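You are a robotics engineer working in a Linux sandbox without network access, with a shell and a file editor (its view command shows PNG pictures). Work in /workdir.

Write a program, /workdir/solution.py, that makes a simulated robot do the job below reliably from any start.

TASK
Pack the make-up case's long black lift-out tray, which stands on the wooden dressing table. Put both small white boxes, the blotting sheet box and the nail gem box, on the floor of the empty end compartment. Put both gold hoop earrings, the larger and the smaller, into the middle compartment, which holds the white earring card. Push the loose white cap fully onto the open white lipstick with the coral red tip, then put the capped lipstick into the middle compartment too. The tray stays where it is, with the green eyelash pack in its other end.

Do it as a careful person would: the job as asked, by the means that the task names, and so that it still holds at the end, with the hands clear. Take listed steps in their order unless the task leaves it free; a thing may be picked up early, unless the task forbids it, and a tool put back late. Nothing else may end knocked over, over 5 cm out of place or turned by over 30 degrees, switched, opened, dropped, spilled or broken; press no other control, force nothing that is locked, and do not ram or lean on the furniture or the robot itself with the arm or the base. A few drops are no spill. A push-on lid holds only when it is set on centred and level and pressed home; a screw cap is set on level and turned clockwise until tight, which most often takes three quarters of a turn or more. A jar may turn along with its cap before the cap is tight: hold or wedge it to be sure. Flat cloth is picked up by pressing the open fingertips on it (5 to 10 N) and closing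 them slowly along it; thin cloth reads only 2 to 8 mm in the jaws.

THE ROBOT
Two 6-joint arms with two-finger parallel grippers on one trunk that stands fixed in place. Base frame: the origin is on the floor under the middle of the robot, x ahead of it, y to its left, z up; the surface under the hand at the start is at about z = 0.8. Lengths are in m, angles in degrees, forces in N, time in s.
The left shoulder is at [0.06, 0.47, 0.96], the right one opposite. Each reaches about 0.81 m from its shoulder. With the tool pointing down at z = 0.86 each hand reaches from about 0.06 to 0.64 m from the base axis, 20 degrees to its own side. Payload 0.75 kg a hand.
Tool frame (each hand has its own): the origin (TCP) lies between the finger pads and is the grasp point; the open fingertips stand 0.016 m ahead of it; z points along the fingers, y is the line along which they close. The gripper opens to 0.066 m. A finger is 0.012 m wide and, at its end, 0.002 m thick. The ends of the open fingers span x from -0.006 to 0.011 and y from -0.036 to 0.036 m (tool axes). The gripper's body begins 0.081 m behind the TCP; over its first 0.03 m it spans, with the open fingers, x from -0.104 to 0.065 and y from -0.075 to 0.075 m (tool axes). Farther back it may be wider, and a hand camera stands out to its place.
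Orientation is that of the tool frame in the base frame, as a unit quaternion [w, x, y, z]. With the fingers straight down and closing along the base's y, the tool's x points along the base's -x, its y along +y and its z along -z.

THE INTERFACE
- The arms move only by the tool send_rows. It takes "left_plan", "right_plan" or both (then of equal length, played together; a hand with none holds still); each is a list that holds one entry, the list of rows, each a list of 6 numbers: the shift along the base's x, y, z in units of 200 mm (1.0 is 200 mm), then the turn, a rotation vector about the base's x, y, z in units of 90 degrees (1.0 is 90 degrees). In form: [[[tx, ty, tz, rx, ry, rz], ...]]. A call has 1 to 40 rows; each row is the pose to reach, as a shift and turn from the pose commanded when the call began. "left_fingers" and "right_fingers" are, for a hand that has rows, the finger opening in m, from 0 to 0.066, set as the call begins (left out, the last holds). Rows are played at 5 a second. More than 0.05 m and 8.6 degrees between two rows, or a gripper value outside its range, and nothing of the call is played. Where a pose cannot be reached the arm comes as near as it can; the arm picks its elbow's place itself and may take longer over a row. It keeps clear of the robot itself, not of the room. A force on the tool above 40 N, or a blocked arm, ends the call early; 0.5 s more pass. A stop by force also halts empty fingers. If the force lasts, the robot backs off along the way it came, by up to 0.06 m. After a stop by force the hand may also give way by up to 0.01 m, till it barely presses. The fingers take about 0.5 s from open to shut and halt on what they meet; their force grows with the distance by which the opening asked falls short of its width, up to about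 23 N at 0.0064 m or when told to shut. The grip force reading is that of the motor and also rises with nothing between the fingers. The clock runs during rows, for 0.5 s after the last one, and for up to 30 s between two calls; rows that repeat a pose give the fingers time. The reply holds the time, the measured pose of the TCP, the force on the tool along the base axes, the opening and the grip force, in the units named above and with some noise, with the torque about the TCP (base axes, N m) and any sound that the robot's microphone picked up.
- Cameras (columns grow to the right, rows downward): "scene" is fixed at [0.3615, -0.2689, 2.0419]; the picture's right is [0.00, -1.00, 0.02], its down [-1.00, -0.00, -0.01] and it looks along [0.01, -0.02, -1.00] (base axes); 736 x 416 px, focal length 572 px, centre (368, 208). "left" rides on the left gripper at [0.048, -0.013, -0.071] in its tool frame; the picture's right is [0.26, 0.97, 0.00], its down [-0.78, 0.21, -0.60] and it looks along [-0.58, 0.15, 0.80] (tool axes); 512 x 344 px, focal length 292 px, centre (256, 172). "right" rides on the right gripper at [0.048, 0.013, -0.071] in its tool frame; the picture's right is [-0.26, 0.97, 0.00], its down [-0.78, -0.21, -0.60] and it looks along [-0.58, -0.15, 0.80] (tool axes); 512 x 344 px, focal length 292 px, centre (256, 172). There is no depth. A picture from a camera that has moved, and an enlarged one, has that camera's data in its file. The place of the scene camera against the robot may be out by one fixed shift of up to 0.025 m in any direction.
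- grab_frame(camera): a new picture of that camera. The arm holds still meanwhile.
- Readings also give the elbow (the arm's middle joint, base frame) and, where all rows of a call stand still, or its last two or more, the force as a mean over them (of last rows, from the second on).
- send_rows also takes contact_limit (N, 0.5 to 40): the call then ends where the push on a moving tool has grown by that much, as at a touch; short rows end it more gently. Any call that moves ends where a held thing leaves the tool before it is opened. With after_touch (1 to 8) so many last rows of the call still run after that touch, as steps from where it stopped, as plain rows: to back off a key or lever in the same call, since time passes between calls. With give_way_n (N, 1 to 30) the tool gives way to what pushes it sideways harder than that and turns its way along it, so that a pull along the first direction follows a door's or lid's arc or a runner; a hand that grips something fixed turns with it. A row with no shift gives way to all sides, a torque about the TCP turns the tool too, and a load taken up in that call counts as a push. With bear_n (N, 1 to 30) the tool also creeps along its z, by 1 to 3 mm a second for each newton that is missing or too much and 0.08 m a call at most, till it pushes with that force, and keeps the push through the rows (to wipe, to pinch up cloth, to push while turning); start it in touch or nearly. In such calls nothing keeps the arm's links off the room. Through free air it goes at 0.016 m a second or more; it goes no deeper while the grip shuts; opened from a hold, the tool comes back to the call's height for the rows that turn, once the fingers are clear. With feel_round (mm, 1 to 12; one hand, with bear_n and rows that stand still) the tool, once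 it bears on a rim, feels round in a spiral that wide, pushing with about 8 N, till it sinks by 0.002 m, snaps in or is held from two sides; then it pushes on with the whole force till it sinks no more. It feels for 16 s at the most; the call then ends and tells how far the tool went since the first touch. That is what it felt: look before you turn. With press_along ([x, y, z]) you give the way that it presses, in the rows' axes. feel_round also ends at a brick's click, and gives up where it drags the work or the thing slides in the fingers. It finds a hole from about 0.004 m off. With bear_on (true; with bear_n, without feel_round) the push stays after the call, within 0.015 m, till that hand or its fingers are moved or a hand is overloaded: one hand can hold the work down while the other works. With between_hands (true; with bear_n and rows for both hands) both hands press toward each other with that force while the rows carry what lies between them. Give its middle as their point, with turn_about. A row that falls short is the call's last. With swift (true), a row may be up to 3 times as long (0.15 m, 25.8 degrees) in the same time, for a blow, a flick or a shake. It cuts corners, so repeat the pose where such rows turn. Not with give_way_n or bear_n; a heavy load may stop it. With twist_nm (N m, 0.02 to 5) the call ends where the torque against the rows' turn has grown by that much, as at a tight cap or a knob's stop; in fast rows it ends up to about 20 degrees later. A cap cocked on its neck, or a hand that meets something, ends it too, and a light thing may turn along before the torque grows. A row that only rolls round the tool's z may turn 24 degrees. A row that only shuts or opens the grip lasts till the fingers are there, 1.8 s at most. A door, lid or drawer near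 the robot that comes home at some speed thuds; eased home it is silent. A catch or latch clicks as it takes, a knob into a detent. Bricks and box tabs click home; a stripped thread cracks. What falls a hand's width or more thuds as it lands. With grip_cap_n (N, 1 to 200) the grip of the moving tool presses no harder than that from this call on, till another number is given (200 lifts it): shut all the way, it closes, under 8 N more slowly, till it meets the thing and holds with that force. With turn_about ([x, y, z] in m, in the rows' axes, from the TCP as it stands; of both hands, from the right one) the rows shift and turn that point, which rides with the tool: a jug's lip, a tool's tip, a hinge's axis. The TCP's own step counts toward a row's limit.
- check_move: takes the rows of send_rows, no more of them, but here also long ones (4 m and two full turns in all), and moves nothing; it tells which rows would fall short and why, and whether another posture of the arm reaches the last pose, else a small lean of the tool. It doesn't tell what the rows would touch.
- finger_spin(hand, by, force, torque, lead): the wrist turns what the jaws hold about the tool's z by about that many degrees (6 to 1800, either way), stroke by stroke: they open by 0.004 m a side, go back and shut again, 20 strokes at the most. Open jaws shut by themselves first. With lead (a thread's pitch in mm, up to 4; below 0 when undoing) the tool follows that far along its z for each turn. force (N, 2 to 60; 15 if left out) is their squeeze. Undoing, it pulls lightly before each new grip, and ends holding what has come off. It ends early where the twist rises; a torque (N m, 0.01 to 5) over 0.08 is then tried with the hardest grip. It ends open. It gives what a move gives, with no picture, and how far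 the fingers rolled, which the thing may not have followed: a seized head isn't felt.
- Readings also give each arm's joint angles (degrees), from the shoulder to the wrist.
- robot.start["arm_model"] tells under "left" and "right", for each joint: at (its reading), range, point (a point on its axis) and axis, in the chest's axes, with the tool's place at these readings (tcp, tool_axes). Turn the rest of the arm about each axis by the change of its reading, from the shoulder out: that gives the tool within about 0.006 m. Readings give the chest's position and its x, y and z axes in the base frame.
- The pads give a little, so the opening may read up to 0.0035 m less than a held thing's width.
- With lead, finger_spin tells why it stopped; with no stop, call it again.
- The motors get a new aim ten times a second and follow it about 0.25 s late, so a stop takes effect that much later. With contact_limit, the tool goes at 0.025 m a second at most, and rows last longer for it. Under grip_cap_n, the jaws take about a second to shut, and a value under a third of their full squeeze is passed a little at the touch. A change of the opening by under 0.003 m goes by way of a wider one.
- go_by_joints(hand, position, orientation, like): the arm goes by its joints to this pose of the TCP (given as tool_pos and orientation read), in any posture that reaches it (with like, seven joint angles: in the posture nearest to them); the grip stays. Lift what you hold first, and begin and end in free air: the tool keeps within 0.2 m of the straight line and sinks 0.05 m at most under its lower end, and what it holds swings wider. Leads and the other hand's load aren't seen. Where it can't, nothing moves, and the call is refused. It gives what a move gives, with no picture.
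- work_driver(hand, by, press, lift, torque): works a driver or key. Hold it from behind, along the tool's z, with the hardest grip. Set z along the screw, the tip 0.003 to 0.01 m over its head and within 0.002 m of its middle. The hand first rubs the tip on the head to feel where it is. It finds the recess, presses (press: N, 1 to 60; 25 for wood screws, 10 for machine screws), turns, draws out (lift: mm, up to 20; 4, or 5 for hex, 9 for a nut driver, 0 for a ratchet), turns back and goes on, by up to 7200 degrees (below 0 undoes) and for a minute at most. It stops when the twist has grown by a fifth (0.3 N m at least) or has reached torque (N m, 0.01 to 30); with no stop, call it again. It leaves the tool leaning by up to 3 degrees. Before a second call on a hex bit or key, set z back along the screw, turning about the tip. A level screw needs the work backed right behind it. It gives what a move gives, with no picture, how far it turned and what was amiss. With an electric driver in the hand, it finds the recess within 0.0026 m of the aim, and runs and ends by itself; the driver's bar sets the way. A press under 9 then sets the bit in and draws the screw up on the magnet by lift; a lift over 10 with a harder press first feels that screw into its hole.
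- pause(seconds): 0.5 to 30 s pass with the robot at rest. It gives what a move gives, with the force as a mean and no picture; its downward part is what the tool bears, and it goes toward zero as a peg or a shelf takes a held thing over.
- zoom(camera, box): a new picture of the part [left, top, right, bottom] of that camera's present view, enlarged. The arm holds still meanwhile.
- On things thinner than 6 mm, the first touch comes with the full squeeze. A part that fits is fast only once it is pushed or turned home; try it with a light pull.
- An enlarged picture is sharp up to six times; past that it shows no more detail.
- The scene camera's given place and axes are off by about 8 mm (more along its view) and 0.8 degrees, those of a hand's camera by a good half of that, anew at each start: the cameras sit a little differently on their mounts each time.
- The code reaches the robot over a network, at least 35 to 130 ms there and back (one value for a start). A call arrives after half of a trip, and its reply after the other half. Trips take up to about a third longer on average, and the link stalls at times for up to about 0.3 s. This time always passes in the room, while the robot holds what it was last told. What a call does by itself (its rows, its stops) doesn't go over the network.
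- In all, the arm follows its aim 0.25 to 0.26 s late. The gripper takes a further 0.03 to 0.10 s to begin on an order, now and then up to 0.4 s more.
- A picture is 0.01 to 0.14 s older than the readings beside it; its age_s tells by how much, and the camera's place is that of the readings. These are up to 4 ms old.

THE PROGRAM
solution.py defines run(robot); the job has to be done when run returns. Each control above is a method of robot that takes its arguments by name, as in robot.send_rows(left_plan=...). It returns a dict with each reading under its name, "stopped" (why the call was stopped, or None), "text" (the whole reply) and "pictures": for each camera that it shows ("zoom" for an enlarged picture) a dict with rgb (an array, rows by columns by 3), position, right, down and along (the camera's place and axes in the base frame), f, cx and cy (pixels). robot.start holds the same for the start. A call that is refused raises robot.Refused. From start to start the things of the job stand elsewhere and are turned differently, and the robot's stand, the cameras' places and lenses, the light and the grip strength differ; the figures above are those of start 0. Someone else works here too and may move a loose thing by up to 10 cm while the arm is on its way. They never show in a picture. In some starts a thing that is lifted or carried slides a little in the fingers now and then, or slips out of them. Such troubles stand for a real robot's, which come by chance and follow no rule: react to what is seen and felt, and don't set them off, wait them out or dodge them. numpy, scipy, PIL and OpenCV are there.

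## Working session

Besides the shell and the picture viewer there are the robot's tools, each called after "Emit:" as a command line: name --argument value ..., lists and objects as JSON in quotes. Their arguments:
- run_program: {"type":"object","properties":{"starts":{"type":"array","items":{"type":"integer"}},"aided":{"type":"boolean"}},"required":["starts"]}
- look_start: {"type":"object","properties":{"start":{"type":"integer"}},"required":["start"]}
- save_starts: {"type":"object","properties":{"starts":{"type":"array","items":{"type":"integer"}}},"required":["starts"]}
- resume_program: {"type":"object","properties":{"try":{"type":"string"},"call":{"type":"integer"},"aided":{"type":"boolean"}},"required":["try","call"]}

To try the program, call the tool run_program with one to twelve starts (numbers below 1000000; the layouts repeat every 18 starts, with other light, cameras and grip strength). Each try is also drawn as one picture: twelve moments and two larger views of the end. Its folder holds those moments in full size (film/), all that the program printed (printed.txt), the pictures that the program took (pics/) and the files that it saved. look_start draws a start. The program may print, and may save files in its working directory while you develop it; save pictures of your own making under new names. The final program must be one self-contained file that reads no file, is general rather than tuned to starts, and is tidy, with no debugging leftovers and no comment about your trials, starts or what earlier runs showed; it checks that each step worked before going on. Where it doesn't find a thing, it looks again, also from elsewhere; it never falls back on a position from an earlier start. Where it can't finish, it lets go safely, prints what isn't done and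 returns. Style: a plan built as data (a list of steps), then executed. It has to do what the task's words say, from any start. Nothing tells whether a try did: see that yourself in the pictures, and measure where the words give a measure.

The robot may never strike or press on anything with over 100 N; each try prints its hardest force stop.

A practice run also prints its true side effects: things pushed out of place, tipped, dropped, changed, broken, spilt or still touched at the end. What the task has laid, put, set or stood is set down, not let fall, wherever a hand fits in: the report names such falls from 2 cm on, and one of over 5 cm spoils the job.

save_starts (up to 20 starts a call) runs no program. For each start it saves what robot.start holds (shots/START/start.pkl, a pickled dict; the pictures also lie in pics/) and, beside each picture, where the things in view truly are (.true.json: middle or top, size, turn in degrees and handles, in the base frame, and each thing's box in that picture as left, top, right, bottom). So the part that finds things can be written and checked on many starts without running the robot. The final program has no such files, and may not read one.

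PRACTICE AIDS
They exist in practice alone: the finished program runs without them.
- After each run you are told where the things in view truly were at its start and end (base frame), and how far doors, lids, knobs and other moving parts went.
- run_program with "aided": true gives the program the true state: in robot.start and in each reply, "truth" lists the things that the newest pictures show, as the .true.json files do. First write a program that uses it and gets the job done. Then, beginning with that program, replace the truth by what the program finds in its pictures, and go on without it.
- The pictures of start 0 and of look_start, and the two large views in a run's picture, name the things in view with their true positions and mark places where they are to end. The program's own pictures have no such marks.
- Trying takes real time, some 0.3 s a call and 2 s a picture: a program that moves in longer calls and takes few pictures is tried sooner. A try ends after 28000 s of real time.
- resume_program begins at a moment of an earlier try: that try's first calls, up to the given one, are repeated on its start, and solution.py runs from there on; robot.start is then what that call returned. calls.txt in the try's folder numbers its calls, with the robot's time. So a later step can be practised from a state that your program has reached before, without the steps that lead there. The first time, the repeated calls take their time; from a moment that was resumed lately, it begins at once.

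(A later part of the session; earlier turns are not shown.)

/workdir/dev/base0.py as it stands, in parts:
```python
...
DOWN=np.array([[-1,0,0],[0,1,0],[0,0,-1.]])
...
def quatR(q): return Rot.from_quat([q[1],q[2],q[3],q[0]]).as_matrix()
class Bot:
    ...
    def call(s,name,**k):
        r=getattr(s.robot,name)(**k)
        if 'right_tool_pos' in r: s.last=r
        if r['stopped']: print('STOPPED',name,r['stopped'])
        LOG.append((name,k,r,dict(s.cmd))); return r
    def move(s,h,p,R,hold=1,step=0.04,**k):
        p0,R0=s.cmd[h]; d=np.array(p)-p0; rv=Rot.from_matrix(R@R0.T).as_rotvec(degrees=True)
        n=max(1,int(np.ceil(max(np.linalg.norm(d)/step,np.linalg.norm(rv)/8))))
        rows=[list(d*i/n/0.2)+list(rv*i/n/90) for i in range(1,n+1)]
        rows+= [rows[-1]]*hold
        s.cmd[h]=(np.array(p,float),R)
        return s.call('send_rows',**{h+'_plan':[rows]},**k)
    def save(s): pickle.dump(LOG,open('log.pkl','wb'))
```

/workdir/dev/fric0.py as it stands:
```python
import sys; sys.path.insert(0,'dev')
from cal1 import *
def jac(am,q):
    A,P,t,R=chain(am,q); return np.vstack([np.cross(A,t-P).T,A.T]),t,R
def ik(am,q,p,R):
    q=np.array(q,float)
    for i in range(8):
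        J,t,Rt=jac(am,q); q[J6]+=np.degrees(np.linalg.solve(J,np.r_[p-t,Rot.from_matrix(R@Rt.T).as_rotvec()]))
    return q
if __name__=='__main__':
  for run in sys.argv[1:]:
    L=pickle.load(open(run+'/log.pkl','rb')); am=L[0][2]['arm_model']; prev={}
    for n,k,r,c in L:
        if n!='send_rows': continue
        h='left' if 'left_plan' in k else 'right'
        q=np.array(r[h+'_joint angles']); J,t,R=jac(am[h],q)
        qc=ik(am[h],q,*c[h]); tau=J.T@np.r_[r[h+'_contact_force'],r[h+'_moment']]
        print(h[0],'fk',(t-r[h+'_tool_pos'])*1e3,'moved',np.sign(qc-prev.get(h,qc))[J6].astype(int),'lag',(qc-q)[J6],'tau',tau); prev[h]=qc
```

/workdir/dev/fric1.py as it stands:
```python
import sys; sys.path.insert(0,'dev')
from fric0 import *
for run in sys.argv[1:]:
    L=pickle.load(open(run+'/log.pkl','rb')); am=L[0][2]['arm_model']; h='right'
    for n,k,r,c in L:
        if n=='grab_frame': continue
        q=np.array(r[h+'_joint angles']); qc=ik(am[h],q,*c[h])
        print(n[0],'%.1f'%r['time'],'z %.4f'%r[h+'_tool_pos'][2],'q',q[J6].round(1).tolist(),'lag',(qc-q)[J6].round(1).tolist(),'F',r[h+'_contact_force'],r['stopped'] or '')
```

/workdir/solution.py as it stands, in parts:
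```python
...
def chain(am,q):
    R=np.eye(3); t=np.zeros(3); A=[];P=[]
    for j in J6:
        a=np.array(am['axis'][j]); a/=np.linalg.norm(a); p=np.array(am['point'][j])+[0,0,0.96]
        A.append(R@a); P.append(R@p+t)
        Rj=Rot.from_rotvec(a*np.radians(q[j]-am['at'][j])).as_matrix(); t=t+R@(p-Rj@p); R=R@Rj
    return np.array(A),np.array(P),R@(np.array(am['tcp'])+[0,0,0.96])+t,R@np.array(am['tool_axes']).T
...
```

Emit:
run_program --starts '[3]'

```text
start 3: the program ran to its end; ended at 90 s after 75 calls; force stops 0; side effects: none; picture: runs/004_start3/film.png
truly, at the start (base frame, m): blotting sheet box middle [0.307, 0.357, 0.811], turned 18.0 degrees; lift-out tray card compartment top [0.331, -0.017, 0.803], turned 74.0 degrees; nail gem box middle [0.445, 0.397, 0.811], turned 150.0 degrees; hoop earring middle [0.633, -0.241, 0.802], turned 17.0 degrees; lift-out tray jewellery compartment top [0.363, 0.098, 0.803], turned 74.0 degrees; hoop earring middle [0.582, 0.266, 0.802], turned -95.0 degrees; lipstick middle [0.407, -0.278, 0.833], turned -69.0 degrees; lift-out tray middle [0.363, 0.098, 0.826], turned 74.0 degrees; earring card middle [0.336, 0.105, 0.803], turned 88.0 degrees; false eyelash pack middle [0.395, 0.213, 0.812], turned 76.0 degrees; lipstick cap middle [0.32, -0.15, 0.823], turned -90.0 degrees; make-up case left latch middle [0.582, 0.016, 1.267], turned to -0.0 degrees (shut 0.0, open 120.0); bronzer compact lid middle [0.59, 0.35, 0.813], turned to -0.0 degrees (shut 0.0, open 120.0); bronzer compact middle [0.59, 0.35, 0.804], turned -90.0 degrees; make-up case handle lid middle [0.722, 0.118, 1.14], turned to -0.0 degrees (shut 0.0, open 92.0); make-up case upper plain-side tray middle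 [0.722, -0.043, 1.045], slid to 0.0 (shut 0.0, open 0.115)
truly, at the end (base frame, m): blotting sheet box middle [0.307, 0.357, 0.811], turned 18.0 degrees; lift-out tray card compartment top [0.331, -0.017, 0.803], turned 74.0 degrees; nail gem box middle [0.445, 0.397, 0.811], turned 150.0 degrees; hoop earring middle [0.633, -0.241, 0.802], turned 17.0 degrees; lift-out tray jewellery compartment top [0.363, 0.098, 0.803], turned 74.0 degrees; hoop earring middle [0.582, 0.266, 0.802], turned -95.0 degrees; lipstick middle [0.407, -0.278, 0.833], turned -69.0 degrees; silver foil pouch middle [0.766, -0.541, 0.869]; lift-out tray middle [0.363, 0.098, 0.826], turned 74.0 degrees; earring card middle [0.336, 0.105, 0.803], turned 88.0 degrees; false eyelash pack middle [0.395, 0.213, 0.812], turned 76.0 degrees; make-up bag middle [0.79, -0.68, 0.861]; lipstick cap middle [0.32, -0.15, 0.823], turned -90.0 degrees; make-up case left latch middle [0.582, 0.016, 1.267], turned to -0.0 degrees (shut 0.0, open 120.0); bronzer compact lid middle [0.59, 0.35, 0.813], turned to -0.0 degrees (shut 0.0, open 120.0); bronzer compact middle [0.59, 0.35, 0.804], turned -90.0 degrees
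truly, parts that move: make-up case left latch turns from 0 (shut) to 120 (open) degrees: -0 at the start, -0 to -0 on the way, -0 at the end; bronzer compact lid turns from 0 (shut) to 120 (open) degrees: -0 at the start, -0 to -0 on the way, -0 at the end; make-up case handle lid turns from 0 (shut) to 92 (open) degrees: -0 at the start, -0 to -0 on the way, -0 at the end; make-up case upper plain-side tray slides from 0 (shut) to 115 (open) mm: 0 at the start, 0 to 0 on the way, 0 at the end; make-up case plain lid turns from 0 (shut) to 92 (open) degrees: -0 at the start, -0 to -0 on the way, -0 at the end
592, -0.5022, 0.7888]
right_orientation: [0.003, 0.002, 1.0, 0.011]
right_contact_force: [2.6, -0.4, 6.8]
right_mean force: [2.22, -0.55, 6.6]
right_moment: [0.03, 0.44, 0.05]
right_opening: 0.0207
right_finger_force: 0.1
right_joint angles: [-7.0, 14.1, 0.0, 131.5, 2.3, 34.2, -8.7]
right_elbow: [0.1899, -0.4859, 1.2361]
right joints allow a turn about the tool's z of: [180.0, -160.0]
chest position: [-0.0001, -0.0001, 0.9601]
chest axes: [[1.0, 0.0, 0.0], [0.0, 1.0, 0.0], [0.0, 0.0, 1.0]]
STOPPED send_rows stopped in row 13 (right hand): the force on the tool changed by as much as was asked; the commanded pose now lies on the row's line, as far along as the tool got
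time: 84.9
left_tool_pos: [0.3225, 0.1463, 1.0379]
left_orientation: [-0.005, 0.0, 1.0, 0.004]
left_contact_force: [0.9, 0.1, 0.0]
left_moment: [-0.04, -0.01, 0.04]
left_opening: 0.0661
left_finger_force: 0.0
left_joint angles: [50.8, 11.8, 0.0, 79.0, 0.2, 90.0, 50.8]
left_elbow: [0.135, 0.3771, 1.2421]
right_tool_pos: [0.6232, -0.4207, 0.8157]
right_orientation: [-0.001, -0.001, 1.0, 0.01]
right_contact_force: [-6.9, -0.6, -0.4]
right_moment: [0.05, -0.41, -0.02]
right_opening: 0.0204
right_finger_force: 0.1
right_joint angles: [4.6, 53.1, 0.0, 51.9, 1.2, 75.1, 4.2]
right_elbow: [0.335, -0.4479, 1.0929]
right joints allow a turn about the tool's z of: [170.0, -180.0]
chest position: [-0.0002, -0.0, 0.9601]
chest axes: [[1.0, 0.0, 0.0001], [0.0, 1.0, -0.0001], [-0.0001, 0.0001, 1.0]]
stopped in row 13 (right hand): the force on the tool changed by as much as was asked; the commanded pose now lies on the row's line, as far along as the tool got
time: 88.8
left_tool_pos: [0.3225, 0.1463, 1.0379]
left_orientation: [-0.005, 0.0, 1.0, 0.004]
left_contact_force: [0.4, -0.8, -0.2]
left_mean force: [-0.07, 0.14, -0.03]
left_moment: [-0.01, 0.0, 0.01]
left_opening: 0.0661
left_finger_force: 0.0
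left_joint angles: [50.8, 11.8, 0.0, 79.0, 0.2, 90.0, 50.8]
left_elbow: [0.135, 0.3771, 1.2421]
right_tool_pos: [0.6255, -0.4207, 0.8155]
right_orientation: [0.005, 0.001, 1.0, 0.01]
right_contact_force: [-6.1, -0.7, 9.9]
right_mean force: [-2.32, -0.3, 6.06]
right_moment: [0.0, 0.12, -0.03]
right_opening: 0.0207
right_finger_force: 0.3
right_joint angles: [4.6, 53.0, 0.0, 51.9, 1.1, 74.4, 4.3]
right_elbow: [0.335, -0.4479, 1.0929]
right joints allow a turn about the tool's z of: [170.0, -180.0]
chest position: [-0.0004, -0.0, 0.9601]
chest axes: [[1.0, 0.0, 0.0003], [0.0, 1.0, -0.0001], [-0.0003, 0.0001, 1.0]]
```

```bash
cd /workdir; python3 dev/fric1.py runs/004_start3
```

```text
s 0.0 z 1.1020 q [60.6, 19.0, 56.1, 0.0, 105.6, 60.5] lag [-0.0, -0.0, -0.0, -0.0, -0.0, 0.0] F [-0.2, -0.4, -1.7] 
s 2.8 z 1.0033 q [3.7, -20.8, 122.1, 0.8, 79.5, 3.5] lag [1.1, -0.3, 0.9, -0.8, -1.3, 1.2] F [13.0, 1.5, 3.8] 
s 4.2 z 0.9339 q [-6.2, -6.2, 122.1, 1.1, 64.6, -6.8] lag [0.5, 1.2, -0.5, -1.1, -1.2, 1.1] F [-11.6, 2.9, -0.7] 
s 5.0 z 0.9329 q [-3.4, -7.4, 123.8, 3.9, 67.1, -4.0] lag [0.7, -0.6, 0.8, -0.9, -0.7, 1.3] F [13.0, -1.3, -1.9] 
p 6.0 z 0.9326 q [-3.4, -7.5, 124.0, 4.0, 67.2, -4.0] lag [0.7, -0.5, 0.6, -1.0, -0.8, 1.3] F [12.9, -1.7, -3.0] 
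p 7.1 z 0.9326 q [-3.4, -7.6, 124.0, 4.0, 67.2, -4.0] lag [0.7, -0.4, 0.6, -1.0, -0.8, 1.3] F [12.2, -2.1, -3.6] 
p 8.2 z 0.9326 q [-3.3, -7.6, 124.1, 4.0, 67.3, -4.0] lag [0.6, -0.4, 0.5, -1.0, -0.9, 1.3] F [11.5, -0.7, -3.3] 
p 9.3 z 0.9325 q [-3.3, -7.6, 124.1, 4.0, 67.3, -4.0] lag [0.6, -0.4, 0.5, -1.0, -0.9, 1.3] F [10.6, -2.0, -2.6] 
p 12.8 z 0.9326 q [-3.3, -7.7, 124.2, 4.0, 67.3, -4.0] lag [0.6, -0.3, 0.4, -1.0, -0.9, 1.3] F [8.5, -1.3, -2.8] 
s 13.7 z 0.9330 q [-3.8, -7.7, 124.1, 3.6, 67.3, -4.2] lag [0.6, 0.2, -0.0, -1.1, -1.4, 1.0] F [-5.5, 0.8, -4.7] 
s 14.4 z 0.9352 q [-4.4, -7.7, 123.6, 3.2, 67.0, -4.7] lag [0.7, 0.7, -0.0, -1.2, -1.6, 1.0] F [-9.3, 1.0, -0.5] 
s 15.2 z 0.9360 q [-5.0, -7.4, 123.1, 2.9, 66.6, -5.6] lag [0.8, 0.9, -0.0, -1.4, -1.7, 1.4] F [-11.2, 1.5, -1.0] 
s 16.0 z 0.9359 q [-5.6, -7.1, 122.7, 2.4, 66.1, -6.2] lag [0.9, 1.1, -0.1, -1.4, -1.7, 1.5] F [-10.9, 1.6, -1.1] 
s 16.8 z 0.9354 q [-6.0, -6.6, 122.2, 2.0, 65.5, -6.6] lag [0.8, 1.1, -0.1, -1.5, -1.6, 1.4] F [-11.6, 2.1, -0.8] 
s 17.6 z 0.9352 q [-6.3, -6.1, 121.7, 1.2, 64.9, -7.0] lag [0.6, 1.1, -0.1, -1.2, -1.5, 1.3] F [-11.8, 2.2, -0.7] 
s 18.4 z 0.9349 q [-7.1, -5.5, 121.1, 0.8, 64.7, -7.6] lag [0.9, 1.0, -0.0, -1.3, -1.8, 1.4] F [-10.8, 2.1, -0.9] 
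s 19.2 z 0.9342 q [-7.8, -5.1, 120.8, 0.6, 64.1, -8.6] lag [1.1, 1.1, -0.2, -1.6, -1.7, 1.9] F [-10.7, 2.5, -0.9] 
s 20.0 z 0.9340 q [-8.0, -4.6, 120.3, -0.2, 63.4, -8.6] lag [0.8, 1.1, -0.2, -1.3, -1.5, 1.4] F [-11.1, 2.2, -0.9] 
p 21.6 z 0.9341 q [-8.1, -4.6, 120.3, -0.3, 63.4, -8.6] lag [0.9, 1.1, -0.2, -1.2, -1.5, 1.4] F [-8.9, 1.8, -0.5] 
p 23.1 z 0.9342 q [-8.1, -4.6, 120.2, -0.3, 63.4, -8.6] lag [0.9, 1.1, -0.1, -1.2, -1.5, 1.4] F [-8.0, 1.7, -0.7] 
p 24.7 z 0.9344 q [-8.1, -4.5, 120.1, -0.3, 63.4, -8.6] lag [0.9, 1.0, -0.0, -1.2, -1.5, 1.4] F [-6.9, 1.6, -0.4] 
s 25.5 z 0.9343 q [-7.9, -4.5, 120.1, 0.2, 63.5, -8.6] lag [1.2, 0.5, 0.5, -1.2, -1.1, 1.9] F [5.2, -1.2, 0.2] 
s 26.5 z 0.9330 q [-7.4, -4.5, 120.5, 0.6, 64.2, -8.3] lag [1.2, 0.0, 0.6, -1.1, -1.3, 2.1] F [9.9, -2.3, -0.7] 
s 27.3 z 0.9311 q [-7.1, -4.7, 121.0, 1.3, 64.5, -7.9] lag [1.4, -0.3, 0.6, -1.3, -1.1, 2.2] F [12.3, -2.2, -3.0] 
s 28.3 z 0.9313 q [-6.3, -5.2, 121.6, 1.5, 64.8, -6.8] lag [1.1, -0.3, 0.5, -1.0, -0.9, 1.6] F [13.1, -1.4, -2.5] 
s 29.2 z 0.9315 q [-5.8, -5.7, 122.1, 2.0, 65.4, -6.2] lag [1.1, -0.3, 0.5, -1.0, -1.0, 1.5] F [12.8, -0.7, -2.8] 
s 30.0 z 0.9316 q [-5.4, -6.2, 122.6, 2.3, 65.9, -6.1] lag [1.2, -0.3, 0.5, -0.8, -1.0, 1.9] F [12.7, -1.9, -1.6] 
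s 30.8 z 0.9328 q [-5.0, -6.9, 123.2, 2.9, 66.2, -5.4] lag [1.3, -0.1, 0.4, -0.9, -0.8, 1.7] F [13.2, -2.1, -2.8] 
s 31.6 z 0.9331 q [-4.3, -7.2, 123.5, 3.3, 67.0, -5.0] lag [1.1, -0.3, 0.6, -0.8, -1.1, 1.8] F [13.7, -2.4, -2.0] 
s 32.4 z 0.9325 q [-3.9, -7.8, 124.3, 3.8, 67.1, -4.4] lag [1.2, -0.2, 0.3, -0.8, -0.7, 1.7] F [13.3, -1.9, -2.6] 
p 34.0 z 0.9324 q [-3.8, -7.9, 124.4, 3.8, 67.2, -4.4] lag [1.1, -0.1, 0.2, -0.8, -0.8, 1.7] F [12.0, -2.1, -2.9] 
p 35.5 z 0.9326 q [-3.8, -7.9, 124.4, 3.8, 67.2, -4.4] lag [1.1, -0.1, 0.2, -0.8, -0.8, 1.7] F [11.3, -2.0, -1.7] 
s 37.1 z 0.8695 q [-6.8, 1.4, 127.7, 1.8, 50.8, -7.9] lag [1.1, 1.6, 0.3, -1.8, -1.8, 2.2] F [2.2, -0.2, 7.1] 
s 40.6 z 0.7991 q [-7.0, 12.4, 131.2, 2.2, 36.2, -8.7] lag [1.3, 1.7, 0.0, -2.2, -1.5, 3.0] F [3.7, 0.6, 7.0] 
p 42.3 z 0.7988 q [-7.0, 12.4, 131.3, 2.2, 36.2, -8.7] lag [1.3, 1.7, -0.1, -2.2, -1.5, 3.0] F [2.0, 0.8, 6.6] 
s 44.5 z 0.7888 q [-7.0, 14.1, 131.5, 2.3, 34.2, -8.7] lag [1.3, 0.0, -0.3, -2.3, 0.5, 3.0] F [2.6, -0.4, 6.8] 
s 46.2 z 0.8767 q [-6.9, 1.0, 126.6, 1.7, 54.3, -8.0] lag [1.2, 13.1, 4.6, -1.7, -19.6, 2.3] F [0.1, -0.3, -9.9] 
s 48.6 z 0.9378 q [4.5, 49.6, 34.9, 1.3, 95.1, 4.6] lag [0.6, -1.7, 4.7, -1.3, -2.6, 0.5] F [-18.0, -0.9, -2.8] 
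s 49.7 z 0.9291 q [7.4, 49.0, 37.9, 3.8, 97.9, 7.6] lag [0.7, -4.1, 4.7, -0.8, -2.4, 0.5] F [19.7, 2.8, -2.6] 
p 50.7 z 0.9297 q [7.4, 49.1, 37.8, 3.9, 98.4, 7.6] lag [0.7, -4.2, 4.8, -0.9, -2.9, 0.5] F [3.0, -0.5, -5.6] 
p 51.8 z 0.9302 q [7.4, 49.0, 37.8, 3.9, 98.4, 7.6] lag [0.7, -4.1, 4.8, -0.9, -2.9, 0.5] F [3.9, 0.6, -5.8] 
p 52.9 z 0.9304 q [7.5, 49.0, 37.8, 3.9, 98.4, 7.6] lag [0.6, -4.1, 4.8, -0.9, -2.9, 0.5] F [9.2, 0.6, -3.3] 
p 54.0 z 0.9307 q [7.5, 48.9, 37.8, 3.9, 98.4, 7.6] lag [0.6, -4.0, 4.8, -0.9, -2.9, 0.5] F [15.5, 2.9, -1.7] 
p 57.6 z 0.9317 q [7.5, 48.8, 37.8, 3.9, 98.4, 7.6] lag [0.6, -3.9, 4.8, -0.9, -2.9, 0.5] F [14.8, 1.2, -1.0] 
s 58.4 z 0.9334 q [7.1, 48.9, 37.3, 3.6, 98.5, 7.3] lag [0.5, -3.5, 4.8, -1.1, -3.5, 0.3] F [-13.4, -1.9, -6.6] 
s 59.1 z 0.9338 q [6.6, 48.8, 37.3, 3.2, 97.3, 6.7] lag [0.5, -2.9, 4.3, -1.2, -2.8, 0.4] F [8.9, 1.4, 1.7] 
s 59.9 z 0.9347 q [6.2, 48.9, 36.9, 2.5, 97.2, 6.3] lag [0.4, -2.5, 4.2, -1.0, -3.2, 0.3] F [-20.0, -1.3, -4.4] 
s 60.7 z 0.9381 q [5.6, 49.1, 35.9, 2.3, 96.9, 5.7] lag [0.5, -2.2, 4.7, -1.3, -3.4, 0.4] F [-27.7, -2.6, -3.4] 
s 61.5 z 0.9364 q [5.2, 49.4, 35.7, 1.6, 96.3, 5.2] lag [0.4, -2.0, 4.4, -1.1, -3.3, 0.4] F [-24.1, -1.4, -3.0] 
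s 62.3 z 0.9344 q [4.8, 49.7, 35.5, 1.0, 95.5, 4.8] lag [0.3, -1.8, 4.1, -1.0, -3.0, 0.3] F [-21.7, -2.7, -2.1] 
s 63.3 z 0.9313 q [4.3, 50.9, 33.8, 0.5, 95.6, 4.4] lag [0.3, -2.5, 5.3, -1.0, -3.6, 0.2] F [-29.8, -1.5, -5.0] 
s 64.3 z 0.9301 q [3.8, 51.1, 33.7, -0.1, 94.6, 3.8] lag [0.3, -2.2, 4.9, -0.9, -3.1, 0.3] F [-22.6, -0.5, -1.9] 
s 65.1 z 0.9273 q [3.2, 51.7, 32.9, -0.5, 94.7, 3.3] lag [0.4, -2.3, 5.2, -1.0, -3.7, 0.3] F [-27.5, -1.4, -3.3] 
p 66.7 z 0.9271 q [3.2, 51.9, 32.6, -0.6, 94.7, 3.3] lag [0.4, -2.5, 5.5, -0.9, -3.7, 0.3] F [-28.3, -1.3, -2.5] 
p 68.3 z 0.9272 q [3.2, 51.9, 32.5, -0.6, 94.7, 3.3] lag [0.4, -2.5, 5.6, -0.9, -3.7, 0.3] F [-24.1, -1.5, -4.0] 
p 69.8 z 0.9272 q [3.2, 52.0, 32.5, -0.6, 94.7, 3.3] lag [0.4, -2.6, 5.6, -0.9, -3.7, 0.3] F [-21.0, -2.4, -2.1] 
s 70.7 z 0.9257 q [3.6, 51.8, 33.1, -0.2, 94.6, 3.6] lag [0.5, -2.9, 5.5, -0.8, -3.1, 0.5] F [3.5, 0.5, 1.6] 
s 71.5 z 0.9246 q [4.1, 51.7, 33.4, 0.2, 95.0, 4.2] lag [0.5, -3.3, 5.7, -0.7, -3.0, 0.4] F [16.2, 1.0, 2.9] 
s 72.3 z 0.9170 q [4.4, 51.4, 35.5, 1.0, 94.9, 4.5] lag [0.7, -3.5, 4.1, -1.0, -2.4, 0.6] F [30.4, 1.5, 3.2] 
s 73.1 z 0.9169 q [5.0, 51.4, 35.5, 1.3, 95.4, 5.1] lag [0.6, -4.0, 4.6, -0.8, -2.4, 0.5] F [27.2, 2.2, 0.2] 
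s 73.9 z 0.9175 q [5.4, 50.9, 36.4, 1.9, 95.8, 5.6] lag [0.7, -4.0, 4.2, -0.9, -2.3, 0.5] F [34.0, 2.6, 2.1] 
s 74.8 z 0.9203 q [6.0, 50.1, 37.4, 2.1, 95.9, 6.2] lag [0.6, -3.7, 3.7, -0.6, -1.9, 0.4] F [21.8, 0.9, -0.9] 
s 75.6 z 0.9221 q [6.5, 49.7, 37.9, 2.9, 96.3, 6.7] lag [0.6, -3.8, 3.7, -0.9, -1.8, 0.4] F [34.0, 2.3, 1.4] 
s 76.4 z 0.9246 q [7.1, 49.3, 38.2, 3.0, 96.9, 7.4] lag [0.5, -3.9, 3.9, -0.5, -1.9, 0.2] F [32.3, 2.5, 1.6] 
s 77.2 z 0.9278 q [7.5, 48.8, 38.6, 3.7, 97.5, 7.8] lag [0.6, -3.9, 4.0, -0.7, -2.0, 0.3] F [31.7, 4.1, 0.9] 
p 78.8 z 0.9279 q [7.6, 48.6, 38.9, 3.7, 97.5, 7.9] lag [0.5, -3.7, 3.7, -0.7, -2.0, 0.2] F [29.6, 3.3, 1.4] 
p 80.3 z 0.9282 q [7.6, 48.6, 38.9, 3.7, 97.5, 7.9] lag [0.5, -3.7, 3.7, -0.7, -2.0, 0.2] F [27.4, 3.7, 1.0] 
s 81.7 z 0.8679 q [4.9, 50.4, 46.7, 1.2, 83.0, 4.6] lag [0.2, -1.0, 3.5, -1.2, -2.6, 0.5] F [5.3, 1.8, 5.7] 
s 84.9 z 0.8157 q [4.6, 53.1, 51.9, 1.2, 75.1, 4.2] lag [0.5, 1.2, 2.6, -1.2, -3.9, 0.9] F [-6.9, -0.6, -0.4] stopped in row 13 (right hand): the force on the tool changed by as much as was asked; the commanded pose now lies on the row's line, as far along as the tool got
p 86.6 z 0.8159 q [4.6, 53.1, 51.9, 1.1, 75.2, 4.2] lag [0.5, 1.2, 2.6, -1.1, -4.0, 0.9] F [-6.5, -0.4, -0.8] 
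s 88.8 z 0.8155 q [4.6, 53.0, 51.9, 1.1, 74.4, 4.3] lag [0.5, 1.3, 2.6, -1.1, -3.2, 0.8] F [-6.1, -0.7, 9.9] 
s 90.4 z 0.8843 q [4.7, 51.6, 41.4, 1.1, 89.0, 4.5] lag [0.4, 2.7, 13.1, -1.1, -17.8, 0.6] F [-1.1, -0.4, -8.8] 
```

```bash
cd /workdir && cat dev/base0.py > solution.py; cat >> solution.py <<'E'
def run(robot):
    b=Bot(robot); h='right'
    def step(tag,row,n):
        out=[]
        for i in range(n):
            for r_ in row:
                r=b.call('send_rows',right_plan=[[r_]])
            out.append(np.r_[np.array(r[h+'_tool_pos'])*1e3,Rot.from_matrix(quatR(r[h+'_orientation'])@DOWN.T).as_rotvec(degrees=True)])
        print(tag); print(np.round(np.array(out)-out[0],1).T)
    np.set_printoptions(suppress=True,linewidth=200)
    try:
        b.move(h,[0.3,-0.5,1.0],DOWN)
        b.move(h,[0.36,-0.47,0.95],DOWN,hold=5)
        step('y0.3',[[0,0.0015,0,0,0,0]],12)
        step('y0.7',[[0,0.0035,0,0,0,0]],12)
        step('yaw.15',[[0,0,0,0,0,0.15/90]],12)
        step('rx.3',[[0,0,0,0.3/90,0,0]],12)
        step('alt',[[0.0531,0.0312,0.0413,0.0321,0.0213,0.0177],[-0.0531,-0.0312,-0.0413,-0.0321,-0.0213,-0.0177]],12)
        step('zero',[[0]*6],8)
    finally:
        b.save()
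E
```

```text
(no output)
```

Emit:
run_program --starts '[0]'

```text
start 0: the program ran to its end; ended at 71 s after 82 calls; force stops 0; side effects: none; picture: runs/005_start0/film.png
truly, at the start (base frame, m): blotting sheet box middle [0.338, -0.121, 0.811], turned -26.0 degrees; lift-out tray card compartment top [0.346, -0.497, 0.803], turned 96.0 degrees; nail gem box middle [0.465, -0.012, 0.811], turned -116.0 degrees; hoop earring middle [0.447, -0.719, 0.802], turned 176.0 degrees; lift-out tray jewellery compartment top [0.334, -0.379, 0.803], turned 96.0 degrees; hoop earring middle [0.614, -0.264, 0.802], turned 33.0 degrees; lipstick middle [0.395, -0.719, 0.833], turned -56.0 degrees; lift-out tray middle [0.334, -0.379, 0.826], turned 96.0 degrees; earring card middle [0.306, -0.382, 0.803], turned 110.0 degrees; false eyelash pack middle [0.322, -0.261, 0.812], turned 98.0 degrees; straightener switch middle [0.562, 0.345, 0.82], slid to 0.0 (shut 0.0, open 0.01); lipstick cap middle [0.32, -0.65, 0.823], turned -90.0 degrees; hair straightener plug middle [0.65, 0.688, 0.95], turned 0.0 degrees; hair straightener cord middle [0.629, 0.556, 0.809]; hair straightener middle [0.578, 0.261, 0.822], turned -90.0 degrees; straightener arm middle [0.585, 0.244, 0.848], turned to -0.0 degrees (shut 0.0, open 7.0)
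truly, at the end (base frame, m): blotting sheet box middle [0.338, -0.121, 0.811], turned -26.0 degrees; lift-out tray card compartment top [0.346, -0.497, 0.803], turned 96.0 degrees; nail gem box middle [0.465, -0.012, 0.811], turned -116.0 degrees; hoop earring middle [0.447, -0.719, 0.802], turned 176.0 degrees; lift-out tray jewellery compartment top [0.334, -0.379, 0.803], turned 96.0 degrees; hoop earring middle [0.614, -0.264, 0.802], turned 33.0 degrees; lipstick middle [0.395, -0.719, 0.833], turned -56.0 degrees; lift-out tray middle [0.334, -0.379, 0.826], turned 96.0 degrees; earring card middle [0.306, -0.382, 0.803], turned 110.0 degrees; lipstick cap middle [0.32, -0.65, 0.823], turned -90.0 degrees; false eyelash pack middle [0.322, -0.261, 0.812], turned 98.0 degrees; straightener switch middle [0.562, 0.345, 0.82], slid to 0.0 (shut 0.0, open 0.01); eyeshadow palette lid middle [0.656, -0.542, 1.052], turned to -0.0 degrees (shut 0.0, open 120.0); hair straightener plug middle [0.65, 0.688, 0.95], turned 0.0 degrees; hair straightener cord middle [0.629, 0.556, 0.809]; hair straightener middle [0.578, 0.261, 0.822], turned -90.0 degrees
truly, parts that move: straightener switch slides from 0 (shut) to 10 (open) mm: 0 at the start, 0 to 0 on the way, 0 at the end; straightener arm turns from 0 (shut) to 7 (open) degrees: -0 at the start, -0 to -0 on the way, -0 at the end; eyeshadow palette lid turns from 0 (shut) to 120 (open) degrees: -0 at the start, -0 to -0 on the way, -0 at the end
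y0.3
[[ 0.   0.3  0.5  0.7  0.9  1.1  1.2  1.4  1.5  1.6  1.7  1.9]
 [ 0.   0.4  0.4  0.4  0.8  0.9  1.3  1.3  1.3  1.7  2.2  2.7]
 [ 0.   0.   0.3  0.4  0.  -0.2 -0.1  0.   0.   0.2  0.2  0.1]
 [ 0.   0.   0.   0.   0.   0.   0.   0.   0.   0.   0.   0. ]
 [ 0.   0.  -0.1 -0.1 -0.  -0.1 -0.1 -0.1 -0.1 -0.1 -0.1 -0.2]
 [ 0.   0.   0.   0.  -0.1 -0.1 -0.1 -0.1 -0.1 -0.1 -0.1 -0.1]]
y0.7
[[ 0.   0.   0.   0.3  0.4  0.2  0.3  0.3  0.4  0.3  0.3  0.3]
 [ 0.   0.4  0.7  2.1  2.1  3.2  3.5  5.2  5.6  7.   7.1  7.5]
 [ 0.   0.1 -0.1  0.2  0.2  0.2  0.2  0.3  0.3  0.5  0.4  0.5]
 [ 0.   0.   0.   0.   0.   0.   0.   0.   0.   0.   0.   0. ]
 [ 0.   0.   0.   0.   0.   0.   0.   0.   0.   0.   0.   0. ]
 [ 0.   0.   0.   0.   0.   0.   0.   0.1  0.   0.   0.   0. ]]
yaw.15
[[ 0.   0.2  0.4  0.5  0.5  0.5  0.5  0.6  0.6  0.6  0.6  0.7]
 [ 0.   0.   0.   0.1  0.3  0.3  0.3  0.3  0.3  0.3  0.3  0.3]
 [ 0.   0.   0.   0.1  0.1  0.1  0.1  0.   0.   0.1  0.1  0.1]
 [ 0.   0.   0.   0.   0.   0.   0.   0.   0.   0.   0.   0. ]
 [ 0.   0.  -0.1 -0.1 -0.1 -0.1 -0.1 -0.1  0.   0.   0.   0. ]
 [ 0.   0.2  0.2  0.2  0.5  0.8  0.8  1.1  1.1  1.5  1.5  1.8]]
rx.3
[[ 0.   0.1  0.1  0.1  0.1  0.1  0.2  0.2  0.3  0.4  0.4  0.4]
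 [ 0.   1.1  1.1  1.2  1.4  0.4  0.3  0.2  0.1  0.3  0.5  0.6]
 [ 0.   0.2  0.2  0.1  0.1 -0.2 -0.2 -0.2 -0.1 -0.1 -0.1 -0.2]
 [ 0.   0.3  0.7  0.7  1.   1.4  1.7  2.1  2.4  2.6  3.1  3.3]
 [ 0.   0.   0.   0.   0.   0.   0.  -0.1  0.   0.   0.  -0.1]
 [ 0.   0.1  0.2  0.2  0.2  0.2  0.2  0.3 -0.  -0.   0.1  0.2]]
alt
[[ 0.  -0.1 -0.1  0.2 -0.2 -0.4 -0.8  0.2 -0.3 -0.2  0.3 -0.1]
 [ 0.   0.7  0.3  0.4  1.   1.3  1.4  1.6  1.   1.   0.3  0.6]
 [ 0.  -0.1  0.1 -0.3 -0.4 -1.  -0.7 -0.8 -0.7 -0.4 -0.5 -0.3]
 [ 0.  -0.1  0.   0.   0.   0.   0.  -0.   0.   0.   0.   0.1]
 [ 0.  -0.1 -0.2  0.  -0.2 -0.2 -0.2 -0.1 -0.2 -0.2 -0.3 -0.2]
 [ 0.  -0.1 -0.1  0.   0.1  0.   0.1  0.2 -0.2 -0.1 -0.1 -0.1]]
zero
[[ 0.  -0.2 -0.3 -0.4 -0.5 -0.6 -0.7 -0.8]
 [ 0.   0.   0.   0.   0.1  0.1  0.1  0.1]
 [ 0.  -0.1 -0.1 -0.1 -0.2 -0.4 -0.4 -0.3]
 [ 0.   0.   0.   0.   0.  -0.  -0.  -0. ]
 [ 0.   0.   0.   0.   0.  -0.  -0.  -0.1]
 [ 0.   0.   0.   0.   0.   0.1  0.1  0.1]]
```

```bash
cd /workdir
cat > dev/p1_kin.py <<'E'
"""Pack the make-up tray: two boxes, two hoop earrings and the capped lipstick.

The arms' readings are off by some millimetres and degrees, so each arm first calibrates
itself on its own fingertips and on the tray's rim. Things are found by fitting their known
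shapes to the pictures, and each step is checked by eye before the next one begins.

Lengths are in m and angles in radians, unless a name or a comment says otherwise. A pose is
a 4 x 4 matrix. The pose of a hand has the tool's axes and lies between the fingertips.
"""
import itertools
from dataclasses import dataclass, field

import cv2
import numpy as np
from scipy import ndimage
from scipy.optimize import least_squares
from scipy.spatial.transform import Rotation

DEG = np.pi / 180

# ----------------------------------------------------------------------------- measures

TABLE = 0.8
TRAY_OUTER = np.array([0.356, 0.143])
TRAY_INNER = np.array([0.347, 0.134])
TRAY_HEIGHT = 0.052
TRAY_FLOOR = 0.003
DIVIDER_HEIGHT = 0.05
COMPARTMENT = np.array([0.108, 0.134])
COMPARTMENT_PITCH = 0.119
CASE = np.array([0.38, 0.278, 0.33])
BOX = np.array([0.074, 0.05, 0.022])
HOOP_RADIUS, HOOP_WIRE = 0.0287, 0.003
CAP_RADIUS, CAP_HEIGHT = 0.0105, 0.047
LIPSTICK_RADIUS, LIPSTICK_HEIGHT = 0.01, 0.067

OPEN = 0.066
TIP = np.array([0.0025, 0.0, 0.016])     # the middle of the fingertips, in the tool frame
FINGER_WIDTH, FINGER_END = 0.012, 0.0015
FINGER_FLARE, FINGER_TAPER = 0.36, 0.42  # growth of half width and thickness with the length


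class Trouble(Exception):
    """A step did not go as planned."""


# ----------------------------------------------------------------------------- poses

def turn(axis, angle):
    """Poses turned about the axis 0, 1 or 2."""
    angle = np.asarray(angle, float)
    pose = np.tile(np.eye(4), angle.shape + (1, 1))
    i, j = (axis + 1) % 3, (axis + 2) % 3
    pose[..., i, i] = pose[..., j, j] = np.cos(angle)
    pose[..., j, i], pose[..., i, j] = np.sin(angle), -np.sin(angle)
    return pose


def shift(x=0.0, y=0.0, z=0.0):
    """Poses that are only shifted."""
    offset = np.stack(np.broadcast_arrays(x, y, z), -1)
    pose = np.tile(np.eye(4), offset.shape[:-1] + (1, 1))
    pose[..., :3, 3] = offset
    return pose


def twist(motion):
    """The pose for a shift and a rotation vector."""
    pose = shift(*motion[:3])
    pose[:3, :3] = cv2.Rodrigues(np.array(motion[3:], float))[0]
    return pose


def inverse(pose):
    return np.linalg.inv(pose)


def transform(pose, points):
    return points @ np.swapaxes(pose[..., :3, :3], -1, -2) + pose[..., None, :3, 3]


def place_of(pose):
    return pose[..., :3, 3]


def yaw_of(pose):
    return np.arctan2(pose[1, 0], pose[0, 0])


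def difference(a, b):
    """The shift and the rotation vector that lead from pose a to pose b, in the base's axes."""
    spin = Rotation.from_matrix(b[:3, :3] @ a[:3, :3].T).as_rotvec()
    return np.r_[place_of(b) - place_of(a), spin]


def between(a, b, share):
    motion = difference(a, b) * share
    pose = twist(np.r_[0, 0, 0, motion[3:]]) @ a
    pose[:3, 3] = place_of(a) + motion[:3]
    return pose


def grid(*values):
    """All combinations of the values, as one flat array for each."""
    return [v.ravel() for v in np.meshgrid(*values, indexing="ij")]


def norm(vectors):
    return np.linalg.norm(vectors, axis=-1)


DOWN = turn(1, np.pi)


# ----------------------------------------------------------------------------- arm geometry

class Chain:
    """Waist, shoulder, elbow, forearm roll, wrist pitch and wrist roll of one arm."""

    LOW = np.array([-120, -65, 20, -75, 15, -165]) * DEG
    HIGH = np.array([120, 76, 150, 75, 120, 165]) * DEG

    def __init__(self, model, chest):
        points = np.array(model["point"])
        self.shoulder = points[1] + chest
        self.upper = norm(points[3] - points[1])
        self.fore = norm(points[5] - points[3])
        self.to_tip = shift(*TIP) @ shift(z=norm(np.array(model["tcp"]) - points[5]))

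    def frames(self, q):
        """The poses of shoulder, elbow, wrist and hand."""
        shoulder = shift(*self.shoulder) @ turn(2, q[..., 0]) @ turn(1, q[..., 1])
        elbow = shoulder @ shift(z=self.upper) @ turn(1, q[..., 2]) @ turn(2, q[..., 3])
        wrist = elbow @ shift(z=self.fore) @ turn(1, q[..., 4])
        return shoulder, elbow, wrist, wrist @ turn(2, q[..., 5]) @ self.to_tip

    def pose(self, q):
        return self.frames(q)[-1]

    def joints(self, pose):
        """The joint angles for poses of the hand; a pose too far away gives a straight arm."""
        x, y, z = np.moveaxis(place_of(pose @ inverse(self.to_tip)) - self.shoulder, -1, 0)
        out = np.hypot(x, y)
        cosine = (out**2 + z**2 - self.upper**2 - self.fore**2) / (2 * self.upper * self.fore)
        elbow = np.arccos(np.clip(cosine, -1, 1))
        shoulder = np.arctan2(out, z) - np.arctan2(self.fore * np.sin(elbow),
                                                   self.upper + self.fore * np.cos(elbow))
        waist = np.arctan2(y, x)
        rest = turn(1, -shoulder - elbow) @ turn(2, -waist) @ pose
        return np.stack([waist, shoulder, elbow,
                         np.arctan2(rest[..., 1, 2], rest[..., 0, 2]),
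                         np.arccos(np.clip(rest[..., 2, 2], -1, 1)),
                         np.arctan2(rest[..., 2, 1], -rest[..., 2, 0])], -1)

    def allows(self, q):
        return np.all((q > self.LOW) & (q < self.HIGH), axis=-1)

    def load(self, q):
        """The torque of the arm's own weight on each joint, as a share of its usual largest."""
        shoulder, elbow, wrist, hand = self.frames(q)
        hand_mass = transform(hand, np.array([[-0.02, 0, -0.13]]))[0]
        fore_mass = (place_of(elbow) + place_of(wrist)) / 2

        def torque(frame, axis, mass):
            return -np.cross(frame[:3, axis], mass - place_of(frame))[2]

        return np.array([0.0,
                         (torque(shoulder, 1, hand_mass) + torque(shoulder, 1, fore_mass)) / 0.9,
                         (torque(elbow @ turn(2, -q[3]), 1, (hand_mass + fore_mass) / 2)) / 0.25,
                         torque(elbow, 2, hand_mass) / 0.05,
                         torque(wrist, 1, hand_mass) / 0.05,
                         torque(wrist, 2, hand_mass) / 0.02])


def finger_outline(opening, side, lengths):
    """The four edges of a finger, at these lengths from its end, in the hand's frame."""
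    d = np.asarray(lengths)[:, None]
    half_width = np.minimum(FINGER_WIDTH / 2 + FINGER_FLARE * d, 0.032)
    thickness = np.minimum(FINGER_END + FINGER_TAPER * d, 0.026)
    x = half_width * [1, 1, -1, -1]
    y = side * (opening / 2 + thickness * [1, 0, 0, 1] + 0.09 * d * [0, 1, 1, 0])
    return np.stack(np.broadcast_arrays(x, y, -d), -1).reshape(-1, 3)


def hand_spheres(opening):
    """Centres and radii that cover the fingers, their rail, the cameras and the wrist."""
    lengths = np.r_[np.arange(0, 0.066, 0.005), 0.075, 0.09]
    parts = [(finger_outline(opening, side, lengths), 0.0) for side in (1, -1)]
    parts += [
        (np.stack(grid([-0.018, 0.013], np.linspace(-0.063, 0.063, 7), [-0.105]), -1), 0.017),
        (np.stack(grid([0.05], [-0.013, 0.013], [-0.1]), -1), 0.016),
        (np.stack(grid([-0.09, -0.06], [-0.01, 0.01], [-0.13]), -1), 0.028),
        (np.stack(grid([-0.005], [0.0], [-0.15, -0.18, -0.215]), -1), 0.042),
    ]
    return (np.concatenate([centres for centres, _ in parts]),
            np.concatenate([np.full(len(centres), radius) for centres, radius in parts]))


@dataclass
class Block:
    """An obstacle: a cuboid round a pose, and the distance that is wanted from it."""
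    pose: np.ndarray
    size: np.ndarray
    berth: float

    def distance(self, points):
        outside = np.abs((points - place_of(self.pose)) @ self.pose[:3, :3]) - self.size / 2
        return norm(np.maximum(outside, 0)) + np.minimum(outside.max(-1), 0)


def room(chain, q, opening, blocks, cargo=None):
    """For each posture, the least distance from the blocks, as a share of the wanted one."""
    _, elbow, wrist, hand = chain.frames(q)
    centres, radii = hand_spheres(opening)
    if cargo is not None:
        centres, radii = np.r_[centres, cargo], np.r_[radii, np.zeros(len(cargo))]
    shares = np.linspace(0, 0.85, 6)[:, None]
    forearm = place_of(elbow)[:, None] * (1 - shares) + place_of(wrist)[:, None] * shares
    points = np.concatenate([transform(hand, centres), forearm], 1)
    radii = np.r_[radii, np.full(len(shares), 0.035)]
    least = np.where(radii > 0, (points[..., 2] - radii - TABLE) / 0.02, np.inf).min(1)
    for block in blocks:
        near = block.distance(place_of(hand)) < (0.55 if block.size[2] > 0.1 else 0.17)
        if near.any():
            gap = (block.distance(points[near]) - radii).min(1)
            least[near] = np.minimum(least[near], gap / block.berth)
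    return least


def strain(chain, poses, opening, blocks, lift=0.0, cargo=None):
    """How awkward it is to come down by `lift` to each pose; infinite where it can't be done."""
    q, above = chain.joints(poses), chain.joints(shift(z=lift) @ poses)
    cost = np.full(len(poses), np.inf)
    usable = chain.allows(q) & chain.allows(above) & (np.abs(q - above).max(-1) < 1.0)
    if usable.any():
        q, above = q[usable], above[usable]
        free = room(chain, q, opening, blocks, cargo)
        lean = np.arccos(np.clip(-poses[usable, 2, 2], -1, 1))
        cost[usable] = (np.where(free < 0.3, np.inf, 6 * np.maximum(1 - free, 0) ** 2)
                        + (lean / (25 * DEG)) ** 2
                        + (np.maximum(38 * DEG - above[:, 2], 0) / (14 * DEG)) ** 2
                        + (np.maximum(35 * DEG - q[:, 4], 0) / (15 * DEG)) ** 2
                        + (q[:, 3] / (70 * DEG)) ** 2
                        + 0.3 * (q[:, 5] / (150 * DEG)) ** 2)
    return cost
E
cat > dev/truth.py <<'E'
import json,pickle,numpy as np
def layout(s):
    T={}
    for c in ('scene','left','right'):
        for x in json.load(open(f'/workdir/shots/{s}/pics/000_{c}.true.json'))['things']:
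            n=x['name']
            if n=='hoop earring': n='hoop%d'%round(x['size'][0]*1000)
            T[n]=x
    if 'lipstick cap' not in T: 
        l=T['make-up case left latch']['centre']; T['lipstick cap']={'centre':[l[0]-.262,l[1]-.166,.823],'yaw':0}
    c=T['lipstick cap']['centre']; T['case']={'centre':[c[0]+.402,c[1]+.168,.965],'yaw':0}
    return T
def start(s): return pickle.load(open(f'/workdir/shots/{s}/start.pkl','rb'))
E
cat > dev/t_plan0.py <<'E'
import sys,time; sys.path.insert(0,'dev')
from p1_kin import *
from truth import *
np.set_printoptions(precision=2,suppress=True,linewidth=170)
def P(t,z=TABLE): return shift(t['centre'][0],t['centre'][1],z)@turn(2,t['yaw']*DEG)
for s in range(18):
    T=layout(s); st=start(s); ch={h:Chain(st['arm_model'][h],np.array([0,0,.96])) for h in('left','right')}
    if s==0:
        q=ch['right'].joints(shift(*st['right_tool_pos'])@DOWN@shift(*TIP)); print(q/DEG,st['right_joint angles'],ch['right'].pose(q)[:3,3],ch['right'].load(q))
    tray=P(T['lift-out tray'])
    B=[Block(P(T['case'])@shift(z=.165),CASE,.03),Block(shift(-.05,0,.7),np.array([.5,1.2,.27]),.02)]
    for sg in(1,-1):
        B+=[Block(tray@shift(0,sg*.06925,.026),np.array([.356,.0045,.052]),.008),Block(tray@shift(sg*.17575,0,.026),np.array([.0045,.143,.052]),.008),Block(tray@shift(sg*.0595,0,.025),np.array([.004,.134,.05]),.008)]
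    lip=Block(P(T['lipstick'])@shift(z=.0335),np.array([.02,.02,.067]),.02); cap=Block(P(T['lipstick cap'])@shift(z=.0235),np.array([.02,.02,.047]),.02)
    def best(picks,grips,goals,op,blocks,op2,lift=.06):
        out=[]
        for h,c in ch.items():
            a=strain(c,(picks[None]@grips[:,None]).reshape(-1,4,4),op,blocks,lift).reshape(len(grips),-1).min(1)
            b=strain(c,(goals[None]@grips[:,None]).reshape(-1,4,4),op2,blocks,lift).reshape(len(grips),-1).min(1)
            i=np.argmin(a+b); out.append((a[i]+b[i],h[0],a[i],b[i],np.arcsin(grips[i,0,2])/DEG,a.min()))
        o=min(out); return '%s %.1f+%.1f l%.0f'%o[1:5]
    line=[]; t0=time.time()
    yaws=turn(2,np.arange(24)*15*DEG)
    for n in ('blotting sheet box','nail gem box'):
        lean,=grid(np.arange(-35,36,5)*DEG)
        line.append(best(P(T[n])@turn(2,[0,np.pi]),shift(z=.011)@DOWN@turn(1,lean),(tray@shift(-.119,np.array([.019,-.019]),.003)@turn(2,[[0],[np.pi]])).reshape(-1,4,4),.062,B,.052))
    for n in ('hoop60','hoop62'):
        side,lean=grid([1,-1],np.arange(-35,36,5)*DEG)
        gx,gy,gz,ya=grid([-.016,0,.016],[-.028,0,.028],[.004,.012],np.arange(24)*15*DEG)
        line.append(best(P(T[n])@yaws,shift(0,side*.029,.006*abs(np.sin(lean)))@DOWN@turn(1,lean),tray@shift(gx,gy,gz)@turn(2,ya),.02,B+[lip,cap],.01))
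    lean,=grid(np.arange(-35,36,5)*DEG)
    line.append(best(P(T['lipstick cap'])@yaws,shift(z=.028)@DOWN@turn(1,lean),P(T['lipstick'],.827)@yaws,.04,B,.025))
    gx,gy,ya=grid([-.03,0,.03],[-.035],np.arange(24)*15*DEG)
    line.append(best(P(T['lipstick'])@yaws,shift(z=.05)@DOWN@turn(1,lean),tray@shift(gx,gy,.003)@turn(2,ya),.04,B,.03))
    print(s,' | '.join(line),'%.1fs'%(time.time()-t0))
E
python3 dev/t_plan0.py
```

```text
[ 16.68 -16.86 103.72  -0.    93.15  16.68] [16.5, -27.9, 0.0, 114.7, 0.1, 93.5, 16.4] [ 0.26 -0.41  1.05] [0.   0.32 0.93 0.1  0.34 0.  ]
0 r 0.1+1.4 l0 | r 0.9+2.6 l-10 | r 0.4+0.0 l5 | r 0.0+0.0 l0 | r 0.0+0.0 l0 | r 0.0+0.0 l0 3.7s
1 l 0.0+1.4 l0 | l 0.1+1.4 l0 | l 0.0+0.0 l0 | r 0.0+0.0 l0 | r 0.0+0.0 l0 | r 0.0+0.0 l0 5.2s
2 l 0.1+1.4 l0 | l 0.1+1.4 l0 | l 0.3+0.2 l-10 | r 0.0+0.0 l0 | r 0.2+0.5 l-10 | r 0.6+0.2 l-10 5.9s
3 l 0.0+1.4 l0 | l 0.0+1.4 l0 | l 0.0+0.0 l0 | r 0.4+0.6 l15 | r 0.0+0.0 l0 | r 0.7+0.6 l20 4.4s
4 l 1.2+1.8 l-5 | l 0.0+1.4 l0 | l 1.0+1.0 l25 | r 0.0+0.0 l0 | r 0.0+0.0 l0 | r 0.0+0.0 l0 4.1s
5 l 0.0+1.4 l0 | l 0.0+1.4 l0 | l 0.6+0.4 l15 | r 0.0+0.0 l0 | r 0.0+0.0 l0 | r 0.0+0.0 l0 4.3s
6 l 3.3+inf l35 | l 2.3+inf l35 | l 0.2+0.0 l5 | r 0.0+0.0 l0 | r 0.0+0.3 l-5 | r 0.3+0.0 l-5 5.3s
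7 l 0.0+1.4 l0 | l 0.0+1.4 l0 | l 0.0+0.0 l0 | l 1.2+0.6 l-20 | l 0.0+0.0 l0 | l 0.0+0.0 l0 3.9s
8 l 0.1+1.4 l0 | l 0.0+1.4 l0 | l 1.1+1.3 l25 | r 0.0+0.0 l0 | r 0.0+0.0 l0 | r 0.0+0.0 l0 4.4s
9 l 2.3+inf l35 | l inf+inf l35 | l 0.0+0.0 l0 | r 0.0+0.0 l0 | r 0.0+0.0 l0 | r 0.0+0.0 l0 6.3s
10 l 0.1+1.4 l0 | l 0.1+1.4 l0 | l 0.2+0.2 l10 | r 0.0+0.0 l0 | r 0.6+1.7 l-20 | r 1.7+0.6 l-20 5.8s
11 l 0.0+1.4 l0 | l 0.0+1.4 l0 | l 0.6+0.7 l20 | r 0.0+0.0 l0 | r 0.0+0.0 l0 | r 0.0+0.0 l0 4.8s
12 l 0.0+1.4 l0 | l 0.1+1.4 l0 | l 0.6+0.7 l-15 | r 0.5+0.0 l0 | r 0.0+0.0 l0 | r 0.0+0.0 l0 5.4s
13 l 0.0+1.4 l0 | l 0.0+1.4 l0 | l 0.5+0.4 l15 | r 0.0+0.0 l0 | r 0.0+0.0 l0 | r 0.0+0.0 l0 5.4s
14 l 0.0+1.4 l0 | l 0.0+1.4 l0 | l 0.2+0.1 l5 | r 0.0+0.0 l0 | r 0.1+0.5 l-5 | r 0.4+0.2 l-10 5.3s
15 l 0.2+1.4 l0 | l 0.0+1.4 l0 | l 1.2+0.6 l-20 | r 0.0+0.0 l0 | r 0.0+0.0 l0 | r 0.0+0.0 l0 5.9s
16 l inf+inf l35 | l 3.5+inf l35 | l 0.0+0.0 l0 | r 0.0+0.0 l0 | r 0.2+0.3 l-10 | r 0.3+0.2 l-10 7.3s
17 l 0.0+1.6 l0 | l 0.0+1.6 l0 | l 1.3+2.6 l-25 | r 0.0+0.0 l0 | r 0.0+0.0 l0 | r 0.0+0.0 l0 5.3s
```

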